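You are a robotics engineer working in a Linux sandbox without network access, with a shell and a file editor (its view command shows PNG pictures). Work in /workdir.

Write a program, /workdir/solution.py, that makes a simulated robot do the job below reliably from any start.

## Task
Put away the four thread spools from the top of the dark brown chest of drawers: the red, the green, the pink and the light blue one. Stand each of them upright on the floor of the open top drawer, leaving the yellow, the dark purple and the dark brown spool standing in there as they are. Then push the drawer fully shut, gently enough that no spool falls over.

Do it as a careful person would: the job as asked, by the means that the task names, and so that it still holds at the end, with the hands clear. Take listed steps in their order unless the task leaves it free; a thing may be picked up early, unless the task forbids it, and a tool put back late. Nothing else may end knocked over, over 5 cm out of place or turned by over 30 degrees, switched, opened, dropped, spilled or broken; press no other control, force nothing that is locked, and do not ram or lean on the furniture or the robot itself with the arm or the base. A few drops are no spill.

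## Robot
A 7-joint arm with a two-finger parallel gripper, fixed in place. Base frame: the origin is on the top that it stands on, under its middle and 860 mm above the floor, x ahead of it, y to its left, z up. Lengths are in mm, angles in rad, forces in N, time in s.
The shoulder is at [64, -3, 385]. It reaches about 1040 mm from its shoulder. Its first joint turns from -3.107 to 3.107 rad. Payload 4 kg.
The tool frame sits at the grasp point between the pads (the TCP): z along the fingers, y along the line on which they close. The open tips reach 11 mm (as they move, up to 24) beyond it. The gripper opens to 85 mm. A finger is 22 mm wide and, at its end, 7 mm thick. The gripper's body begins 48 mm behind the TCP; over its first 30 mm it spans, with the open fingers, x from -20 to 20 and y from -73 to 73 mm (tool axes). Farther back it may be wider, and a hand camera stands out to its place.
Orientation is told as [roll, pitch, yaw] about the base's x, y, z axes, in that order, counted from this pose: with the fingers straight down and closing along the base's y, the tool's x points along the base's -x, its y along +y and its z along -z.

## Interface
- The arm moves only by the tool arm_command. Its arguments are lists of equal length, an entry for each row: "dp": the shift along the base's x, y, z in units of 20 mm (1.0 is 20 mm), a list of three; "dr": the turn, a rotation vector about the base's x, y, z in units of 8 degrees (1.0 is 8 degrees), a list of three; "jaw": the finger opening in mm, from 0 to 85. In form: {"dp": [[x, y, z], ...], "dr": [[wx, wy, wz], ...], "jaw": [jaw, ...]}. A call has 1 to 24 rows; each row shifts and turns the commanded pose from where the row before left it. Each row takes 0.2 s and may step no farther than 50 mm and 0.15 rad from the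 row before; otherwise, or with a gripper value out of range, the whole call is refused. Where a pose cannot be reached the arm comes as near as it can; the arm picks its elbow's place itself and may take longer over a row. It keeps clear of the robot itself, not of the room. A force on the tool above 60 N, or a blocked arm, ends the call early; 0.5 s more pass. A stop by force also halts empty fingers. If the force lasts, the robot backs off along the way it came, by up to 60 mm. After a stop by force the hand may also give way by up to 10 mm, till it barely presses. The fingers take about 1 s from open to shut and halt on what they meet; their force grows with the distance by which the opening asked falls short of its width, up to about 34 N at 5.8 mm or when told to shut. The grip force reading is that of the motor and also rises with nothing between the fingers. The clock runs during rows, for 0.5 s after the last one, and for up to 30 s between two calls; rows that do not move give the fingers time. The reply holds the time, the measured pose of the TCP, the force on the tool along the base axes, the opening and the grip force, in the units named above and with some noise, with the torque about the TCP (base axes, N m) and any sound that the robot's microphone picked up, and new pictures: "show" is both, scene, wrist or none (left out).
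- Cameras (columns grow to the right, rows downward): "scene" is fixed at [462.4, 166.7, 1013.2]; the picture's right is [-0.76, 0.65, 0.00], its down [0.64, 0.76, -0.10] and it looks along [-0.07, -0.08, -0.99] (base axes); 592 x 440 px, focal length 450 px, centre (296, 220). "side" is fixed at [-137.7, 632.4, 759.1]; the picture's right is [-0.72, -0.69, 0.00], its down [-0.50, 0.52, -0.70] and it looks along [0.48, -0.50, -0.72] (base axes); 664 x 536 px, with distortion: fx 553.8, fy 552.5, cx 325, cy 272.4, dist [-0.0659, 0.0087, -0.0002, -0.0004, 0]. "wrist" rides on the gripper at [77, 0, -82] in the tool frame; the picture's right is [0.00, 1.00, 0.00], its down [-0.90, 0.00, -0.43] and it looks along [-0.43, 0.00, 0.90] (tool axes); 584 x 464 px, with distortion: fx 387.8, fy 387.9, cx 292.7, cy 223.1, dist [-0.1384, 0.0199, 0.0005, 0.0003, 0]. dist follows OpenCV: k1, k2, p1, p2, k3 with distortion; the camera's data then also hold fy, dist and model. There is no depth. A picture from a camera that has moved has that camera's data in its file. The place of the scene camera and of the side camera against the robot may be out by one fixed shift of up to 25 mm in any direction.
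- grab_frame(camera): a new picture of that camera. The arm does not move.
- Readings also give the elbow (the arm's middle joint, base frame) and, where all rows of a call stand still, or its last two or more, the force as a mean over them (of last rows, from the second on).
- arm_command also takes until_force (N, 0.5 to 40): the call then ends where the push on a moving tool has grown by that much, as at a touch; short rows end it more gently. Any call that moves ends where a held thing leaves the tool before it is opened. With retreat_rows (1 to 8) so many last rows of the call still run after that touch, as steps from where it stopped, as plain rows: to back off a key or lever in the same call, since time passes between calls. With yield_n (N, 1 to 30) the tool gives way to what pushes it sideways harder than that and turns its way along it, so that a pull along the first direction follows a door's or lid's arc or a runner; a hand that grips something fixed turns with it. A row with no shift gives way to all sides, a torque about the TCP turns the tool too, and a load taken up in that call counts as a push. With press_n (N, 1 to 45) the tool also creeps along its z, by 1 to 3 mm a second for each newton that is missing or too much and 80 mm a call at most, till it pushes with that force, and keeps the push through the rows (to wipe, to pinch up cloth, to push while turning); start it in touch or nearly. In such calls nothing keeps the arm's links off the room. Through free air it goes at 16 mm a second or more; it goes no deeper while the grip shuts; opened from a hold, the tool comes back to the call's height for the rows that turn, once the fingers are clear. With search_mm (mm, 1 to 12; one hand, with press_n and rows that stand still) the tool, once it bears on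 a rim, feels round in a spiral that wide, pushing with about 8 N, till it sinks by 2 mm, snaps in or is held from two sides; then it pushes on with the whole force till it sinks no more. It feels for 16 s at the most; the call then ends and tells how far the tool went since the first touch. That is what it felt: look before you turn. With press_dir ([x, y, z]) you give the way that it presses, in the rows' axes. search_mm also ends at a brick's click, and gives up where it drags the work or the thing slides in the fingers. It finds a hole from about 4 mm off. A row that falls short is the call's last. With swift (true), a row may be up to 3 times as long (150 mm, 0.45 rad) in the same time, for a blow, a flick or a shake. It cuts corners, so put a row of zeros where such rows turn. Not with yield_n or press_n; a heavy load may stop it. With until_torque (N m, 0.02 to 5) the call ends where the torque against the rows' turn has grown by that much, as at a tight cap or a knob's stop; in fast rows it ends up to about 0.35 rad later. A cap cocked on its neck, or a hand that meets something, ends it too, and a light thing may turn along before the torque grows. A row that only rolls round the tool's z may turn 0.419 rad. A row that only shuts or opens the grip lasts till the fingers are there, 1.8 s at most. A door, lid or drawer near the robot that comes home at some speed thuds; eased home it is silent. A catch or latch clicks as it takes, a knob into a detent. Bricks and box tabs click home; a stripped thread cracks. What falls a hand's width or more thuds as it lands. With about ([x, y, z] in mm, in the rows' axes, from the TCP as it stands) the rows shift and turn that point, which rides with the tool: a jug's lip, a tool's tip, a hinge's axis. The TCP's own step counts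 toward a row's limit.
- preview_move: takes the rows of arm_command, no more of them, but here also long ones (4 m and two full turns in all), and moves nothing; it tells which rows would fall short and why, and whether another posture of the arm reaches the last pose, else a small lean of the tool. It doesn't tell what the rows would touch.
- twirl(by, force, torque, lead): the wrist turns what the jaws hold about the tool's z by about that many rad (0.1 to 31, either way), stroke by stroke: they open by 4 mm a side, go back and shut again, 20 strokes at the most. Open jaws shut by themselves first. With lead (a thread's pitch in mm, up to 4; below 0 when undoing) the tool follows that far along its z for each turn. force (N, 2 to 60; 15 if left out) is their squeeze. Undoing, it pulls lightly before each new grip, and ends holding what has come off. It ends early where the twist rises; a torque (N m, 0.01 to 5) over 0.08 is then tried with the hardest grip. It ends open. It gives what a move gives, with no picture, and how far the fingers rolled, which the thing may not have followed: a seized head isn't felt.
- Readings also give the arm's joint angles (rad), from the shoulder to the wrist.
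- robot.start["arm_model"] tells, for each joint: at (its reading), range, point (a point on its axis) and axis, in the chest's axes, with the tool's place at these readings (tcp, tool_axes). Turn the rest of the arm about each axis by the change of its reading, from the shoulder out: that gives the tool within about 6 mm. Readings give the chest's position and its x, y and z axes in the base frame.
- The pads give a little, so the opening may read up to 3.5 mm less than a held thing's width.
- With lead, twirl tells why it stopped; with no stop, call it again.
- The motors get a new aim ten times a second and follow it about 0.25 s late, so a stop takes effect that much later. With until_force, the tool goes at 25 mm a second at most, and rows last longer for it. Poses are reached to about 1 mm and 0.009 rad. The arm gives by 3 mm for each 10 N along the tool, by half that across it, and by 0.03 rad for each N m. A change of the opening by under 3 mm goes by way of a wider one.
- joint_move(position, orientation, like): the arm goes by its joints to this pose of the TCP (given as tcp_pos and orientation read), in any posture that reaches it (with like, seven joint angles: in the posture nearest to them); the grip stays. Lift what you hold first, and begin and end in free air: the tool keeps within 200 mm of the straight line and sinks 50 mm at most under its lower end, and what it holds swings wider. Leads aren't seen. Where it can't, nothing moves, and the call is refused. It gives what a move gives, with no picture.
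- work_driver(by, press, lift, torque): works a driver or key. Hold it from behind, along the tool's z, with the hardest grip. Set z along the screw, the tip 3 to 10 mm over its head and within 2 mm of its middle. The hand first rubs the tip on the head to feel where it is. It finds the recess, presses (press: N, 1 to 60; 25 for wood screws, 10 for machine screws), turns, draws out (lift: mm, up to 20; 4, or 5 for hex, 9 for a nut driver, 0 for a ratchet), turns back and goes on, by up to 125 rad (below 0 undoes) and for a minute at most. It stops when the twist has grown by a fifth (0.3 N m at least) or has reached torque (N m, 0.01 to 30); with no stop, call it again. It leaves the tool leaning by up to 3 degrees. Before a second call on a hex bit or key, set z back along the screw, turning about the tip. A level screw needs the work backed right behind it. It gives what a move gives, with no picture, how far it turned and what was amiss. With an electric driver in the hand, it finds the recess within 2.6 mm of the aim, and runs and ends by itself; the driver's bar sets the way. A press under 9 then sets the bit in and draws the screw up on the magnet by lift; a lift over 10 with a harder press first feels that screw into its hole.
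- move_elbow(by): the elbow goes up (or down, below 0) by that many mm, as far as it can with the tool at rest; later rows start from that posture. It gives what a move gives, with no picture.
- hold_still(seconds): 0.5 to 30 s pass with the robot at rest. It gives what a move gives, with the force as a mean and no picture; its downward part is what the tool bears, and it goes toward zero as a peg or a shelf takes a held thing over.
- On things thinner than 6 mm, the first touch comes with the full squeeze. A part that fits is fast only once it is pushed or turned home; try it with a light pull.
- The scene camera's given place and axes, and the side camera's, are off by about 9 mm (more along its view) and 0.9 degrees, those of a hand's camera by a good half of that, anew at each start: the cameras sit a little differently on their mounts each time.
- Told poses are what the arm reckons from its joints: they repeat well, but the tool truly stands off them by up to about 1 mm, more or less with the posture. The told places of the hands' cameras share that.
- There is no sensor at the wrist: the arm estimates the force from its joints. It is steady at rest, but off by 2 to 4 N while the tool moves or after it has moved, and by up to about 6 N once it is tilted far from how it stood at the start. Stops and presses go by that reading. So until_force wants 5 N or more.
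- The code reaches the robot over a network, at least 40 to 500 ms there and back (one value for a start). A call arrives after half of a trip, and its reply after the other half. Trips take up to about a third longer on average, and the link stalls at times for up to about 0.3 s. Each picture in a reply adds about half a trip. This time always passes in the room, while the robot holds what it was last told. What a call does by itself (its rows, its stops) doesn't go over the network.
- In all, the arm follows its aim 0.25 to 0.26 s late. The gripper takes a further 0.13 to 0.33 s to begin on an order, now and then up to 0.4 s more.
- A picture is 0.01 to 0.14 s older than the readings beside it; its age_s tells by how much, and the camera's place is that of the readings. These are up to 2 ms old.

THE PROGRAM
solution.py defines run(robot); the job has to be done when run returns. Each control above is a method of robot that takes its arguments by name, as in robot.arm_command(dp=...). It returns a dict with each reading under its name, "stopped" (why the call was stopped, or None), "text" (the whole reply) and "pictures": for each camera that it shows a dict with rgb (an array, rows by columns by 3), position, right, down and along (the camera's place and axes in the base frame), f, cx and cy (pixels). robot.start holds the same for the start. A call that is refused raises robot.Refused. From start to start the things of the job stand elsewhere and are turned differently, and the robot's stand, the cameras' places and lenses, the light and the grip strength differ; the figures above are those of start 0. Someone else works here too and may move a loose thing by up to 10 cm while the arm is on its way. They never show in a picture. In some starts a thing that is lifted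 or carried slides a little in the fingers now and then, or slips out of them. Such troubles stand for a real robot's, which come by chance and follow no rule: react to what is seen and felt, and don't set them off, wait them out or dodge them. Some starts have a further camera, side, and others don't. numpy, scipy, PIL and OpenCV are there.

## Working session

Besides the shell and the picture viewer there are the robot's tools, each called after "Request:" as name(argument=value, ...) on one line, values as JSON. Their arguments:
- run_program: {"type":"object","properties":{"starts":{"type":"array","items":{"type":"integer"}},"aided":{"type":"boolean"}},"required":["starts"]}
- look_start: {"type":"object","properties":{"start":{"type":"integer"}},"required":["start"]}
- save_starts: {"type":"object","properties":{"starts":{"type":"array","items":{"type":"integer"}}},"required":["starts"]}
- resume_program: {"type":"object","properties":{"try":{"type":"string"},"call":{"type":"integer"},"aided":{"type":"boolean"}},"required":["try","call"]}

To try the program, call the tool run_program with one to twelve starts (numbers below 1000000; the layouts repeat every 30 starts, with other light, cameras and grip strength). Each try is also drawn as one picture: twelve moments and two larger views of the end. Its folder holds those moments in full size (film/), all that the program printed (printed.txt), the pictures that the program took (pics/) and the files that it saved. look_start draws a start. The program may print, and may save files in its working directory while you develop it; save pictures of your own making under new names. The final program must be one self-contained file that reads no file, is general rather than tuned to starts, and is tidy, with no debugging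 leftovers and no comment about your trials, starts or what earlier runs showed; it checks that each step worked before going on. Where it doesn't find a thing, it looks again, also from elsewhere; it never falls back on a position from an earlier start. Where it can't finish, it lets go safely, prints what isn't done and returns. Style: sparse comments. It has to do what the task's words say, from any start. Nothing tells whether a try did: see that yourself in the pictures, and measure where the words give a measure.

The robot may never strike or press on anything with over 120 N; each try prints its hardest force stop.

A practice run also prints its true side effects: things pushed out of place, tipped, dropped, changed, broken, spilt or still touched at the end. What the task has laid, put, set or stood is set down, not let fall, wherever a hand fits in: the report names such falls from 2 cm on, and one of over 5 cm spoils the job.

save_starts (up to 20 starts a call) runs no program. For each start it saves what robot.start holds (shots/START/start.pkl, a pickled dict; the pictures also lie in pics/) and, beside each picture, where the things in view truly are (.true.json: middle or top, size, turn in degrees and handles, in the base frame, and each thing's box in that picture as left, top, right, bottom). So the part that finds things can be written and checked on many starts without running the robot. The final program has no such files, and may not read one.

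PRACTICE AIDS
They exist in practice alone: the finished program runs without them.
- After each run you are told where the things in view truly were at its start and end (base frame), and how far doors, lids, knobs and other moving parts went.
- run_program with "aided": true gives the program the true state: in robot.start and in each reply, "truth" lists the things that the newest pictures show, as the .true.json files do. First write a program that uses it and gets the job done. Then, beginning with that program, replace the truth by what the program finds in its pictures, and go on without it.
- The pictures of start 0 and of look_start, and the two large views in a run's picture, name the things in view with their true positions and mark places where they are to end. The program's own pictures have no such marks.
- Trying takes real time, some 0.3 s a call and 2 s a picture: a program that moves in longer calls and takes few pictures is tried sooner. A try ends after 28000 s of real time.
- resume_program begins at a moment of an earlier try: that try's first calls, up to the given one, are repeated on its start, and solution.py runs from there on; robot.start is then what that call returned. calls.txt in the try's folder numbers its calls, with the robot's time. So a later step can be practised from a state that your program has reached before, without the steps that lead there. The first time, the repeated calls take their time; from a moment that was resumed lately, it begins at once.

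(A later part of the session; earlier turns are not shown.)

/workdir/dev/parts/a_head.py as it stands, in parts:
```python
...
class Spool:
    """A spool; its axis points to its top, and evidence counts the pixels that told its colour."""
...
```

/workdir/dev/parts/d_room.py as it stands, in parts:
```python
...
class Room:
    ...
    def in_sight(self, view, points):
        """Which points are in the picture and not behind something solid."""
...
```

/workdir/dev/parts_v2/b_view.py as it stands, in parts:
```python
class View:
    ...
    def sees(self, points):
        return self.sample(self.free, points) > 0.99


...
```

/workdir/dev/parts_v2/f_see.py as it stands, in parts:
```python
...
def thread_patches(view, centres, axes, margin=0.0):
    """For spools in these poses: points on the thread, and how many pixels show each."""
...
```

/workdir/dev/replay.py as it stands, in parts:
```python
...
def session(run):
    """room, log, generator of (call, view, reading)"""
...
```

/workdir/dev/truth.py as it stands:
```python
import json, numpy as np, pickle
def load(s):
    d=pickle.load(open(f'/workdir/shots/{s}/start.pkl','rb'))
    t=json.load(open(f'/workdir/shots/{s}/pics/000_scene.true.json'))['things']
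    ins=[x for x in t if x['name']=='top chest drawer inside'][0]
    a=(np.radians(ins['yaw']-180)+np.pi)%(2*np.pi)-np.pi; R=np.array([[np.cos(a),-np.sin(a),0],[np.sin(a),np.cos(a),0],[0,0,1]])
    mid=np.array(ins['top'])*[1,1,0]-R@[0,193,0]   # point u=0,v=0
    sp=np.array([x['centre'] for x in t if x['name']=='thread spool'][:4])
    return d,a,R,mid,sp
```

View /tmp/a.png

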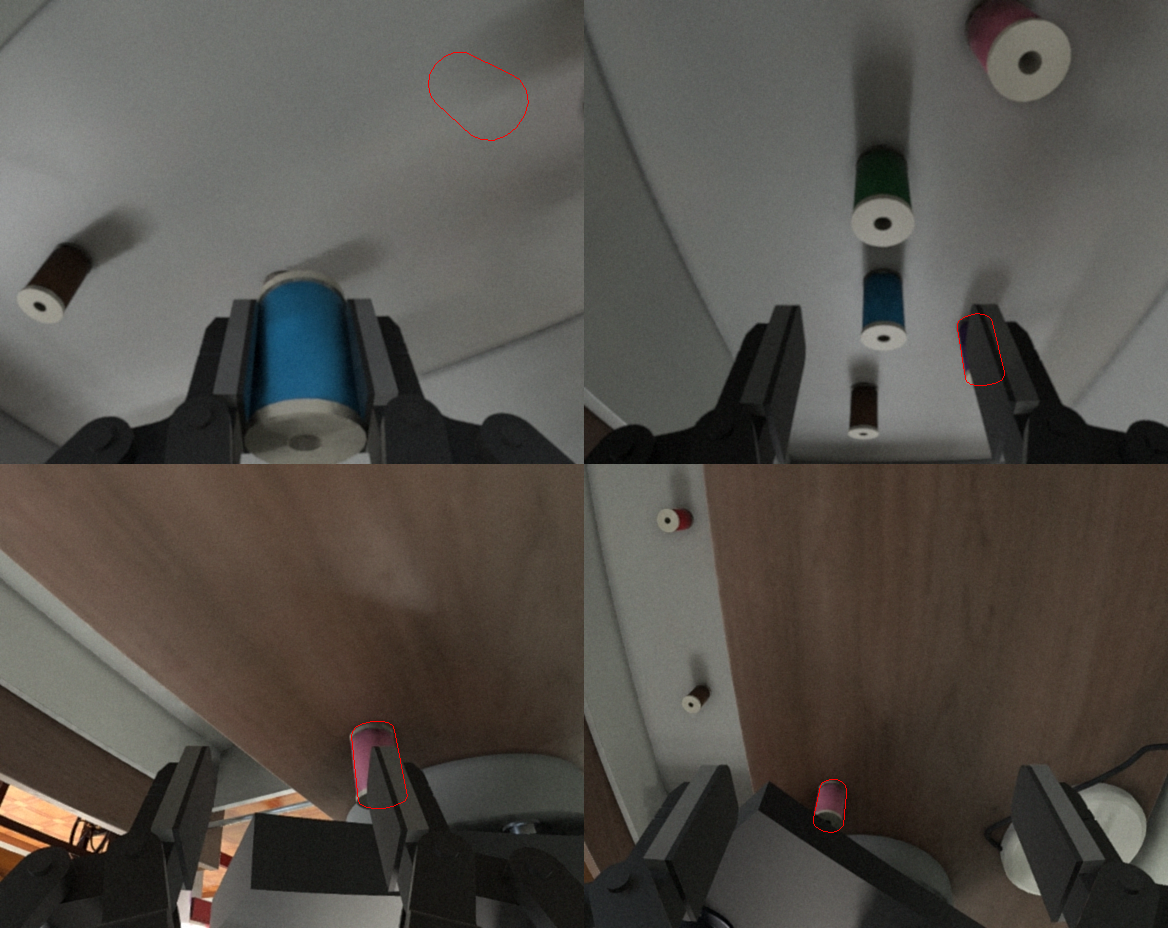

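```bash
cd /workdir && grep "^12[2-9] \|^10[3-9] " runs/014_start65/debug.txt | cut -c1-200; cat > /tmp/v.py <<'E'
exec(open('/workdir/dev/replay.py').read())
room,L,gen=session('/workdir/runs/014_start65')
for i,v,r in gen:
    if i==127:
        s=Spool([89,320,-194.5]); pts,area=(a[0] for a in thread_patches(v,s.centre[None],s.axis[None],2.5))
        print(area.sum(),(area*v.sees(pts)).sum(),(area*room.in_sight(v,pts)).sum(),r['grip_width'],L[126][2]['grip_width'],L[126][0])
        cv2.imwrite('/tmp/a.png',(v.rgb[...,::-1]*(0.5+0.5*v.free[...,None])*1.6).clip(0,255).astype(np.uint8))
E
python3 /tmp/v.py
```

```text
103   setting [  75.87  410.55 -187.85    1.83    0.14]
103 travel [ 75.87 410.55 -82.85   1.83   0.14] 2
105 vacated pink[139, 474, -194]
105 note [dark brown[-53, 306, -194]]
107   touch [ 0.3  0.5 -0.2  0.  -0. ] 27.5
124   touch [ 0.7  0.4 25.3  0.  -0. ] 25.9
127 vacated dark purple[89, 320, -194]
127 note [dark brown[-53, 306, -194], light blue[75, 410, -194], green[140, 476, -194], pink[225, 491, -194]]
127 put_away red[329, 261, 22] Grasp(pose=array([329.0129689 , 261.21117221,  29.        ,   2.0943951 ,   0.        ]), jaw=50, swing=0.0, stands=True)
127 travel [329.01 261.21 104.     2.09   0.  ] 5
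1380.2857832501343 11.546578017594921 11.546578017594921 49.9 49.9 arm_command
```

```bash
cd /workdir && ls && ls dev dev/parts runs | head -120 && wc -l dev/parts/*.py solution.py
```

```text
__pycache__
dev
m1.png
m2.png
m3.png
mont.py
pics
runs
shots
solution.py
start0
summ.py
dev:
base0.py
brief.sh
build.sh
drop.py
e1.py
e2.py
e3.py
fix0.pkl
logs.py
parts
parts_v1
parts_v2
rec.py
replay.py
rim.py
t_all.py
t_chest.py
t_lie.py
t_map.py
t_plan.py
t_see.py
t_survey.py
truth.py
v0.py
viz.py

dev/parts:
a_head.py
b_view.py
d_room.py
e_arm.py
f_see.py
g_plan.py
h_job.py

runs:
003_start0
004_start0
005_start0
006_start29
006_start5
006_start6
007_start0
007_start6
008_start1
008_start10
008_start11
008_start17
008_start2
008_start20
008_start4
008_start8
009_start17
009_start2
009_start29
009_start3
010_start14
010_start7
010_start9
011_start14
012_start7
013_start31
013_start36
013_start38
013_start41
013_start47
013_start48
013_start50
013_start52
013_start53
013_start58
014_start36
014_start52
014_start62
014_start64
014_start65
014_start72
014_start79
014_start81
014_start86
014_start89
   143 dev/parts/a_head.py
   133 dev/parts/b_view.py
   120 dev/parts/d_room.py
   150 dev/parts/e_arm.py
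   255 dev/parts/f_see.py
   214 dev/parts/g_plan.py
   334 dev/parts/h_job.py
  1380 solution.py
  2729 total
```

```bash
cd /workdir && cat dev/parts/a_head.py dev/parts/e_arm.py
```

```text
"""Put the four thread spools away in the open top drawer and push it shut.

Lengths are in mm and angles in rad, in the robot's base frame unless they are
called local. A hand pose is (x, y, z, heading, tilt): the fingers always close
along a level line, the heading is the side on which the hand camera stands out,
and a positive tilt leans the hand to that side.
"""
from collections import Counter, namedtuple
from itertools import islice, product

import cv2
import numpy as np
from scipy.optimize import least_squares
from scipy.spatial.transform import Rotation

TO_PUT_AWAY = ("red", "green", "pink", "light blue")
TO_LEAVE = ("yellow", "dark purple", "dark brown")
# A thread's hue is the direction of its (log R/G, log B/G) from that of grey things.
HUES = {"red": 0.12, "pink": 0.44, "dark purple": 1.13, "light blue": 2.76, "green": -2.66,
        "yellow": -1.42, "dark brown": -0.55}
GREY = np.float32([0.04, -0.07])
RADIUS, HEIGHT, BORE = 14.0, 45.0, 3.8
THREAD_RADIUS, THREAD_END = 12.8, 19.5

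# The chest's local frame lies at the middle of its top's front edge, y pointing out.
HALF_LENGTH, DEPTH, SLAB = 475.0, 450.0, 22.0
FLOOR, WALL_TOP, HALF_INSIDE = -217.0, -100.0, 418.0
FRONT_TOP, FRONT_THICK, FRONT_SHUT = -27.0, 18.0, -12.0

UP = np.array([0.0, 0.0, 1.0])
LEVEL = np.diag([-1.0, 1.0, -1.0])


class Trouble(Exception):
    """A step that could not be done."""


def wrap(angle):
    return (angle + np.pi) % (2 * np.pi) - np.pi


def spin(angle):
    return Rotation.from_euler("z", angle).as_matrix()


def unit(vectors):
    return vectors / (np.linalg.norm(vectors, axis=-1, keepdims=True) + 1e-9)


def lattice(*axes):
    return np.stack(np.meshgrid(*axes, indexing="ij"), -1).reshape(-1, len(axes)).astype(float)


def level(angles):
    return np.stack([np.cos(angles), np.sin(angles), 0 * angles], -1)


def ring(count):
    return level(np.linspace(0, 2 * np.pi, count, endpoint=False))


def soft(value, low, high):
    return np.clip((value - low) / (high - low), 0, 1).astype(np.float32)


def tool_axes(pose):
    ch, sh = np.cos(pose[..., 3]), np.sin(pose[..., 3])
    ct, st = np.cos(pose[..., 4]), np.sin(pose[..., 4])
    return np.stack([np.stack([ch * ct, sh * ct, -st], -1), np.stack([sh, -ch, 0 * sh], -1),
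                     np.stack([-ch * st, -sh * st, -ct], -1)], -1)


def backed_off(pose, distance):
    moved = np.array(pose, float)
    moved[..., :3] -= distance * tool_axes(moved)[..., 2]
    return moved


def raised(pose, by):
    return pose + np.array([0, 0, by, 0, 0])


def finger_tip(jaw):
    """How far the finger tips reach beyond the TCP."""
    return 24.0 - 13.0 * (jaw / 85.0) ** 2.6


def finger_depth(jaw, tilt):
    """How far the lowest corner of a finger lies under the TCP."""
    return finger_tip(jaw) * np.cos(tilt) + 11 * np.abs(np.sin(tilt))


class Frame:
    """A place and a turn about the vertical."""

    def __init__(self, x, y, yaw):
        self.origin, self.yaw, self.turn = np.array([x, y, 0.0]), yaw, spin(yaw)

    def world(self, points):
        return np.asarray(points, float) @ self.turn.T + self.origin

    def local(self, points):
        return (np.asarray(points, float) - self.origin) @ self.turn

    def pose(self, u, v, z, heading, tilt):
        return np.r_[self.world([u, v, z]), self.yaw + heading, tilt]


class Spool:
    """A spool; its axis points to its top, and evidence counts the pixels that told its colour."""

    def __init__(self, centre, axis=UP, colour=None, evidence=0):
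        self.centre, self.axis = np.array(centre, float), np.array(axis, float)
        self.colour, self.evidence = colour, evidence

    @property
    def upright(self):
        return abs(self.axis[2]) > 0.7

    @property
    def inside(self):
        return self.centre[2] < 0

    @property
    def foot(self):
        """How far its lowest point lies under its middle."""
        return HEIGHT / 2 * abs(self.axis[2]) + RADIUS * np.hypot(*self.axis[:2])

    def in_hand(self, pose):
        axes = tool_axes(pose)
        return Spool((self.centre - pose[:3]) @ axes, self.axis @ axes, self.colour, self.evidence)

    def carried_to(self, pose):
        axes = tool_axes(pose)
        return Spool(pose[:3] + axes @ self.centre, axes @ self.axis, self.colour, self.evidence)

    def rims(self, margin=0.0):
        first = unit(np.cross(self.axis, [0.6, 0.7, 0.4]))
        spokes = ring(16)[:, :2] @ [first, np.cross(self.axis, first)]
        return np.vstack([self.centre + (RADIUS + margin) * spokes + end * self.axis
                          for end in (-HEIGHT / 2 - margin, HEIGHT / 2 + margin)])


def densify(path, step=12.0):
    """Poses along a path, spaced so that no part of the hand jumps far."""
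    parts = [path[:1]]
    for a, b in zip(path, path[1:]):
        count = int(stride(a, b) / step) + 1
        parts.append(np.linspace(a, b, count + 1)[1:])
    return np.vstack(parts)


def stride(a, b):
    d = np.abs(np.asarray(b) - a)
    return np.maximum.reduce([np.linalg.norm(d[..., :3], axis=-1), 110 * d[..., 3], 260 * d[..., 4]])


class Arm:
    """The arm's kinematics and its moves."""

    def __init__(self, robot):
        self.robot, self.reading, self.jaw = robot, robot.start, robot.start["grip_width"]
        model, self.trail = robot.start["arm_model"], np.array([robot.start["tcp_pos"]])
        turn, shift = np.array(robot.start["chest axes"]).T, np.array(robot.start["chest position"])
        self.zero, self.limits = np.array(model["at"]), np.array(model["range"])
        self.pivots = np.array(model["point"]) @ turn.T + shift
        self.hinges = np.array(model["axis"]) @ turn.T
        self.hinges /= np.linalg.norm(self.hinges, axis=1, keepdims=True)
        self.tool = (turn @ model["tcp"] + shift,
                     Rotation.from_matrix(turn @ np.array(model["tool_axes"]).T).as_matrix())

    @property
    def joints(self):
        return np.array(self.reading["joint angles"])

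    @property
    def width(self):
        return self.reading["grip_width"]

    @property
    def axes(self):
        return Rotation.from_euler("xyz", self.reading["orientation"]).as_matrix() @ LEVEL

    @property
    def pose(self):
        axes = self.axes
        heading = np.arctan2(axes[0, 1], -axes[1, 1])
        return np.r_[self.reading["tcp_pos"], heading, np.arctan2(-axes[2, 0], -axes[2, 2])]

    def forward(self, joints):
        turns = Rotation.from_rotvec(self.hinges * (joints - self.zero)[:, None]).as_matrix()
        turn, shift, pivots, hinges = np.eye(3), np.zeros(3), [], []
        for pivot, hinge, step in zip(self.pivots, self.hinges, turns):
            pivots.append(turn @ pivot + shift)
            hinges.append(turn @ hinge)
            turn = turn @ step
            shift = pivots[-1] - turn @ pivot
        return turn @ self.tool[0] + shift, turn @ self.tool[1], np.array(pivots), np.array(hinges)

    def solve(self, joints, pose, rounds, elbow_up=False):
        """Joints for a pose by least motion, as the arm takes them, and what is left over."""
        goal = tool_axes(pose)
        for _ in range(rounds):
            tcp, axes, pivots, hinges = self.forward(joints)
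            error = np.r_[pose[:3] - tcp, 300 * Rotation.from_matrix(goal @ axes.T).as_rotvec()]
            if np.linalg.norm(error) < 1.5:
                break
            jacobian = np.vstack([np.cross(hinges, tcp - pivots).T, 300 * hinges.T])
            jacobian[:, 2] *= not elbow_up
            step = jacobian.T @ np.linalg.solve(jacobian @ jacobian.T + 25 * np.eye(6), error)
            joints = joints + step * min(1, 0.4 / np.abs(step).max())
        return joints, np.linalg.norm(error), pivots

    def bearing(self, poses):
        return np.arctan2(poses[..., 1] - self.pivots[0, 1], poses[..., 0] - self.pivots[0, 0])

    def posture(self, pose):
        bearing = self.bearing(pose)
        guess = np.array([bearing, 0.6, 0, 1.5, 0, 1.0, wrap(pose[3] - bearing)])
        return self.solve(guess, pose, 60, elbow_up=True)[0]

    def within_reach(self, poses):
        wrist = poses[..., :3] - 310 * tool_axes(poses)[..., 2]
        far = np.linalg.norm(wrist - self.pivots[1], axis=-1)
        return (far > 262) & (far < 722) & (np.hypot(*(wrist - self.pivots[1]).T[:2]).T > 200)

    def track(self, joints, path, room):
        """The joints at the end of a path, or None if the arm cannot follow it freely."""
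        links = []
        for pose in densify(path, 30.0):
            joints, error, pivots = self.solve(joints, pose, 5)
            spare = np.minimum(joints - self.limits[:, 0], self.limits[:, 1] - joints)
            if error > 1.5 or spare.min() < 0.06:
                return None
            links.append(np.vstack([pivots[2], np.linspace(pivots[3], pivots[5], 6)]))
        return joints if room.distance(np.array(links)).min() > 56 else None

    def rows(self, path, speed):
        """Command rows along a path of poses, easing in and out of each leg."""
        poses = []
        for a, b in zip(path, path[1:]):
            length = max(stride(a, b), 1.6 * speed * np.linalg.norm(b[3:] - a[3:]))
            if length > 0.3:
                count = int(np.ceil(length / (0.2 * speed))) + 2 * (length > 0.1 * speed)
                pace = np.minimum(np.minimum(np.arange(count), np.arange(count)[::-1]) + 1, 3)
                poses += [a + (b - a) * part for part in np.cumsum(pace) / pace.sum()]
        poses = np.array(poses or [path[-1]])
        axes = np.concatenate([self.axes[None], tool_axes(poses)])
        shifts = np.diff(np.vstack([self.pose[:3], poses[:, :3]]), axis=0) / 20
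        turns = Rotation.from_matrix(axes[1:] @ np.swapaxes(axes[:-1], 1, 2)).as_rotvec()
        return shifts, turns / np.radians(8)

    def follow(self, path, speed=150.0, **options):
        """Go along a path that begins at the present pose; tells whether it got to the end."""
        shifts, turns = self.rows(np.array(path), speed)
        self.trail = self.pose[:3] + 20 * np.cumsum(shifts, axis=0)
        for part in np.array_split(np.arange(len(shifts)), -(-len(shifts) // 24)):
            self.reading = self.robot.arm_command(dp=shifts[part].tolist(), dr=turns[part].tolist(),
                                                  jaw=[self.jaw] * len(part), **options)
            if self.reading["stopped"]:
                return False
        return np.linalg.norm(self.pose[:3] - path[-1][:3]) < 6

    def rows_back(self, count):
        """The present pose, put where the tool was that many rows earlier in its last move."""
        row = np.linalg.norm(self.trail - self.pose[:3], axis=1).argmin()
        return np.r_[self.trail[max(row - count, 0)], self.pose[3:]]

    def move(self, goal, speed=150.0, **options):
        start, goal = self.pose, np.array(goal, float)
        goal[3] = start[3] + wrap(goal[3] - start[3])
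        return self.follow([start, goal], speed, **options)

    def shift(self, by, speed=150.0, **options):
        return self.move(self.pose + np.r_[by, 0, 0], speed, **options)

    def set_jaw(self, jaw):
        self.jaw = float(jaw)
        self.reading = self.robot.arm_command(dp=[[0, 0, 0]], dr=[[0, 0, 0]], jaw=[self.jaw])

    def wait(self, seconds):
        self.reading = self.robot.hold_still(seconds=seconds)

    def swing_to(self, pose):
        """Go by the joints to the elbow-up posture of a pose in free air."""
        angles = Rotation.from_matrix(tool_axes(pose) @ LEVEL).as_euler("xyz")
        try:
            self.reading = self.robot.joint_move(position=pose[:3].tolist(), orientation=angles.tolist(),
                                                 like=self.posture(pose).tolist())
        except self.robot.Refused:
            self.move(pose)
```

```bash
cd /workdir && cat dev/parts/h_job.py
```

```text
# Poses to look from, in the chest's frame.
OVER_DRAWER = [(40, 150, 290, 0.3, -0.1), (270, 140, 290, -0.5, -0.2)]
OVER_TOP = [(370, -170, 310, 0.0, -0.3), (230, -190, 380, 0.1, -0.2), (120, -160, 330, 0.0, 0.0),
            (200, -40, 330, 1.2, -0.1)]
NEAR_DRAWER = [(0, 130, 90, 0.0, 0.0), (150, 130, 90, 0.0, -0.2), (320, 130, 90, 0.0, -0.35),
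               (280, 170, 90, 1.57, 0.25), (20, 190, 90, 1.57, 0.25), (-190, 240, 130, 1.0, 0.2)]
NEAR_TOP = [(10, -130, 230, 0.0, 0.0), (130, -30, 250, 1.57, 0.2), (410, -20, 250, 0.8, 0.0),
            (370, -320, 320, -0.5, -0.3), (90, -290, 300, -0.3, 0.0)]
COLOURS = TO_PUT_AWAY + TO_LEAVE
HOLD, EMPTY, ATTEMPTS = 18.0, 22.0, 12


class Job:
    def __init__(self, robot):
        self.robot, self.arm, self.room, self.planner = robot, Arm(robot), None, None
        self.mount, self.cast = np.zeros(6), np.zeros(3)
        self.held, self.homes, self.last_known = None, {}, {}
        self.attempts, self.awkward, self.fallen = Counter(), set(), set()

    # Moving

    def travel(self, goal, onward=()):
        arm = self.arm
        path, _ = self.planner.route(arm.joints, arm.pose, goal, arm.jaw, self.held, onward=onward)
        debug('travel', goal.round(2), None if path is None else len(path))
        return path is not None and arm.follow(path, 80 if self.held else 170)

    def regroup(self):
        """Go to the free air over the drawer and take up an easy posture there."""
        arm, hub = self.arm, self.room.chest.pose(*HUB)
        debug('regroup')
        turned = np.r_[hub[:3], arm.pose[3] + wrap(arm.bearing(hub) - arm.bearing(arm.pose)), 0]
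        if not self.travel(turned):
            for path in islice(self.planner.clear_paths(arm.pose, turned, arm.jaw), 1):
                arm.follow(path)
        if arm.pose[2] < 300:
            raise Trouble("the hand found no way up")
        arm.swing_to(hub)

    def from_any_posture(self, step):
        """The outcome of a step, tried once more from the easy posture if it fails."""
        outcome = step()
        if not outcome:
            self.regroup()
            outcome = step()
        return outcome

    # Looking

    def snap(self):
        arm = self.arm
        view = View(self.robot.grab_frame(camera="wrist")["pictures"]["wrist"])
        view.correct(self.mount)
        view.balance(self.cast)
        view.mask_fingers(arm.pose[:3], arm.axes, arm.width)
        if self.held:
            view.free = view.without([self.held.carried_to(arm.pose)], 7)
        return view

    def tour(self, lookouts):
        for lookout in lookouts:
            if self.from_any_posture(lambda: self.travel(self.room.chest.pose(*lookout))):
                yield self.snap()

    def remember(self, spool):
        """Both ends look alike, but a spool topples away from where it stood or came down."""
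        last = self.last_known.get(spool.colour, spool)
        if not spool.upright and (40 * last.axis + last.axis[2] * (spool.centre - last.centre)) @ spool.axis < 0:
            spool.axis = -spool.axis
        self.last_known[spool.colour] = Spool(spool.centre, spool.axis)

    def note(self, view):
        """Bring the room's spools up to date with a picture, and return those that it shows."""
        room, seen = self.room, []
        for new in visible_spools(view, room):
            spool = next((s for s in room.spools if np.linalg.norm(s.centre - new.centre) < 26), new)
            if spool is new:
                room.spools.append(new)
            if new.evidence > min(spool.evidence, 600) or new.upright != spool.upright:
                spool.colour, spool.evidence = new.colour, new.evidence
            spool.centre, spool.axis = new.centre, new.axis
            self.remember(spool)
            seen.append(spool)
        view.free = view.without(seen, 2)
        for spool in [s for s in room.spools if s not in seen]:
            colour, pixels = thread_colour(view, room, spool)
            if colour is None and pixels > 400:
                debug('vacated', spool)
                room.spools.remove(spool)
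        debug('note', seen)
        return seen

    def search(self, lookouts):
        """Look from one place after another until all the spools have been seen."""
        room, seen = self.room, set()
        self.arm.jaw = 85.0
        for view in self.tour(lookouts):
            seen = (seen | set(self.note(view))) & set(room.spools)
            if {spool.colour for spool in seen} >= set(COLOURS):
                seen = {spool for spool in seen if spool.colour}
                break
        room.spools = [spool for spool in room.spools if spool in seen]
        debug('search', room.spools)

    def measure_room(self, views, chest):
        floor = chest.world(lattice(range(-150, 330, 15), range(60, 200, 15), [FLOOR]))
        greys = np.vstack([view.sample(view.log, floor)[view.sees(floor)] for view in views[:2]])
        self.cast = np.median(greys - greys.mean(1, keepdims=True), 0) - [0.02, 0.01, -0.03]
        for view in views:
            view.balance(self.cast)
        self.mount = calibrate(views, chest)
        for view in views:
            view.correct(self.mount)
        chest = refine_chest(views, chest)
        out = chest and drawer_opening(views, chest)
        return out and Room(chest, out, locate_kettle(views, chest))

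    def enter(self, room):
        self.room, self.planner = room, Planner(self.arm, room)

    def get_bearings(self):
        """Find the chest, its drawer and the kettle, then the spools."""
        arm, room, views = self.arm, None, []
        arm.set_jaw(85)
        arm.shift(UP * (HUB[2] - arm.pose[2]))
        overviews = [View(self.robot.start["pictures"]["scene"])]
        for aside in (0, 40, -40):
            chest, match = locate_chest(overviews)
            if match > 0.2:
                self.enter(Room(chest, 300.0))
                self.regroup()
                self.mount, self.cast = np.zeros(6), np.zeros(3)
                views = list(self.tour(np.add(OVER_DRAWER + OVER_TOP, [aside, aside, 0, 0, 0])))
                room = views and self.measure_room(views, chest)
                if room and room.kettle:
                    break
            overviews = views + [View(self.robot.grab_frame(camera=name)["pictures"][name])
                                 for name in self.robot.start["pictures"] if name != "wrist"]
        if not room:
            raise Trouble("the chest and its open drawer were not found")
        self.enter(room)
        for view in views:
            self.note(view)
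        if Counter(spool.colour for spool in room.spools) != Counter(COLOURS):
            self.search(NEAR_TOP + OVER_TOP + OVER_DRAWER + NEAR_DRAWER)
        self.homes = {s.colour: s.centre for s in room.spools if s.inside and s.colour in TO_LEAVE}
        debug('bearings', room.out, room.spools)

    def look_again(self, inside):
        self.search(OVER_DRAWER + OVER_TOP + (NEAR_DRAWER + NEAR_TOP if inside else NEAR_TOP + NEAR_DRAWER))

    # Handling

    def pick_up(self, spool, grasp):
        """Whether the spool is in the hand; it is measured anew from close by."""
        arm, room, planned = self.arm, self.room, Spool(spool.centre, spool.axis)
        arm.jaw = float(grasp.jaw)
        if not self.travel(backed_off(grasp.pose, HOVER), [grasp.pose]):
            return False
        if spool not in self.note(self.snap()):
            self.look_again(spool.inside)
            return False
        turn = np.cross(planned.axis, spool.axis)[2]
        debug('  hover shift', (spool.centre - planned.centre).round(1), round(turn, 2))
        if np.linalg.norm(spool.centre - planned.centre) > 8 or planned.axis @ spool.axis < 0.97:
            return False
        pose = np.r_[spool.centre + spin(turn) @ (grasp.pose[:3] - planned.centre), grasp.pose[3:] + [turn, 0]]
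        way = approach(pose)
        if room.without(spool).clearance(way, grasp.jaw, landing=True).min() < 1:
            return False
        between = (arm.move(way[-1]) and arm.move(backed_off(pose, 45), 80)
                   and arm.move(pose, 40, until_force=9))
        colour = between and thread_colour(self.snap(), room, spool)[0]
        debug('  at grasp', between, colour, (arm.pose - pose).round(2))
        if colour:
            spool.colour = colour
            arm.set_jaw(HOLD)
            debug('  width', arm.width)
            if EMPTY < arm.width < grasp.jaw - 5:
                self.held = spool.in_hand(arm.pose)
                room.spools.remove(spool)
            else:
                arm.set_jaw(grasp.jaw)
        arm.move(way[-1], 60)
        return self.held is not None

    def carry(self, grasp):
        """Bring the held spool over a place that is seen to be free; the pose to land in, or None."""
        arm, room = self.arm, self.room
        for _ in range(3):
            if arm.width < EMPTY:
                break
            pose = self.planner.plan_setting(arm.joints, arm.pose, grasp, self.held,
                                             self.homes.get(self.held.colour))
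            debug('  setting', None if pose is None else pose.round(2))
            if pose is None:
                break
            if self.travel(raised(pose, OVERHEAD), [pose, backed_off(pose, HOVER)]):
                self.note(self.snap())
                if room.clearance(descent(pose), grasp.jaw, self.held, landing=True).min() > 4:
                    return pose
        return None

    def set_down(self, pose, jaw):
        """Lower the spool until it bears on the ground, and let go; whether it was seen there then."""
        arm = self.arm
        if arm.move(raised(pose, 25), 80) and arm.width > EMPTY:
            arm.move(raised(pose, -9), 20, until_force=6)
        if arm.pose[2] > pose[2] + 12 and arm.width > EMPTY:
            arm.move(raised(pose, -9), 20, until_force=10)
        debug('  touch', (arm.pose - pose).round(1), arm.width)
        if arm.width < EMPTY:
            return False
        spool, self.held = self.held.carried_to(arm.pose), None
        if spool.upright:
            spool.axis = UP
        self.room.spools.append(spool)
        self.last_known[spool.colour] = Spool(spool.centre, spool.axis)
        self.fallen.discard(spool.colour)
        arm.set_jaw(jaw)
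        arm.move(backed_off(arm.pose, HOVER), 70)
        return spool in self.note(self.snap())

    def recover(self):
        """Let a lost spool come to rest, draw back, and look where everything is."""
        arm = self.arm
        debug('recover')
        if self.held and arm.width < EMPTY:
            print("The %s spool slipped out of the fingers." % self.held.colour)
            self.last_known[self.held.colour] = self.held.carried_to(arm.rows_back(3))
            debug('  lost near', self.last_known[self.held.colour])
            self.fallen.add(self.held.colour)
            self.held = None
            arm.set_jaw(50)
            arm.wait(3)
            self.note(self.snap())
            clear = backed_off(arm.pose, HOVER)
            if self.room.clearance(clear, arm.jaw) > 5:
                arm.move(clear, 80)
        self.look_again(arm.pose[2] < 0)

    def put_away(self, spool):
        self.attempts[spool.colour] += 1
        home = self.homes.get(spool.colour)
        grasp = self.from_any_posture(lambda: self.planner.plan_grasp(spool, home))
        debug('put_away', spool, grasp)
        if grasp is None:
            self.attempts[spool.colour] += 3
            self.awkward.add(spool.colour)
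            self.fallen.discard(spool.colour)
            self.look_again(spool.inside)
        elif self.pick_up(spool, grasp):
            taken_from = self.arm.pose
            pose = self.carry(grasp)
            if pose is None and self.arm.width > EMPTY:
                pose = backed_off(taken_from, -HOVER)
                self.travel(raised(pose, HOVER))
            if self.arm.width < EMPTY or not self.set_down(pose, grasp.jaw):
                self.recover()

    def chores(self):
        """The spools still to be set down: fallen ones first, then from the front of the top."""
        spools = [s for s in self.room.spools if self.attempts[s.colour] < ATTEMPTS
                  and (s.colour in self.fallen or not (s.upright and s.inside))]
        return sorted(spools, key=lambda s: (s.colour is None or s.colour in self.awkward, s.upright,
                                             -self.room.chest.local(s.centre)[1]))

    def fill_drawer(self):
        """Put the spools away and check them; tells which were nowhere to be seen in the end."""
        checked = False
        while self.chores() or not checked:
            checked = not self.chores()
            if checked:
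                self.search(OVER_DRAWER + NEAR_DRAWER + OVER_TOP + NEAR_TOP)
            else:
                self.put_away(self.chores()[0])
        left = [s.colour for s in self.room.spools if s.colour and not (s.upright and s.inside)]
        if left:
            raise Trouble("not standing in the drawer: the %s spool" % ", the ".join(left))
        return [colour for colour in COLOURS if all(s.colour != colour for s in self.room.spools)]

    def push_drawer(self):
        """One slow push on the drawer's front; whether the drawer came home."""
        arm, room, inward = self.arm, self.room, np.r_[-self.room.chest.turn[:, 1], 0, 0]
        arm.jaw = PUSH_JAW
        push = self.from_any_posture(self.planner.plan_push)
        if push is None:
            raise Trouble("the hand found no way to the drawer's front")
        start, end, left = push
        if not self.travel(start, [end]):
            return False
        arm.move(end - 14 * inward, 100, until_force=30)
        shut = clicked = False
        for force in () if left else (10, 25, 35):
            arm.move(end + 14 * inward, 12, until_force=force)
            clicked |= "click" in arm.reading["text"]
            shut = (end - arm.pose)[:3] @ inward[:3] < (8 if clicked else 2)
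            debug('  push', round((end - arm.pose)[:3] @ inward[:3], 1), clicked, arm.reading["stopped"], arm.reading["wrist_force"])
            if shut:
                break
        room.out = left + (end - arm.pose)[:3] @ inward[:3]
        arm.move(arm.pose - 45 * inward, 50)
        return shut

    def shut_drawer(self):
        self.room.spools = []
        shut = any(self.push_drawer() for _ in range(4))
        self.arm.shift(UP * 160)
        if not shut:
            raise Trouble("the drawer stopped about %.0f mm short of shut" % self.room.out)

    def let_go(self):
        """Set down whatever is in the hand, and draw back."""
        arm = self.arm
        if self.held and arm.width > EMPTY:
            arm.shift(UP * (FLOOR - arm.pose[2]), 25, until_force=6)
            arm.set_jaw(60)
            arm.move(backed_off(arm.pose, HOVER), 60, until_force=15)


def run(robot):
    job = Job(robot)
    try:
        job.get_bearings()
        missing = job.fill_drawer()
        job.shut_drawer()
    except (Trouble, robot.Refused) as trouble:
        job.let_go()
        print("Not done: %s. The drawer is not shut." % trouble)
    else:
        if missing:
            print("Not done: the %s spool was not found. The drawer is shut." % ", the ".join(missing))
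        else:
            print("The spools stand in the drawer, and it is shut.")
```

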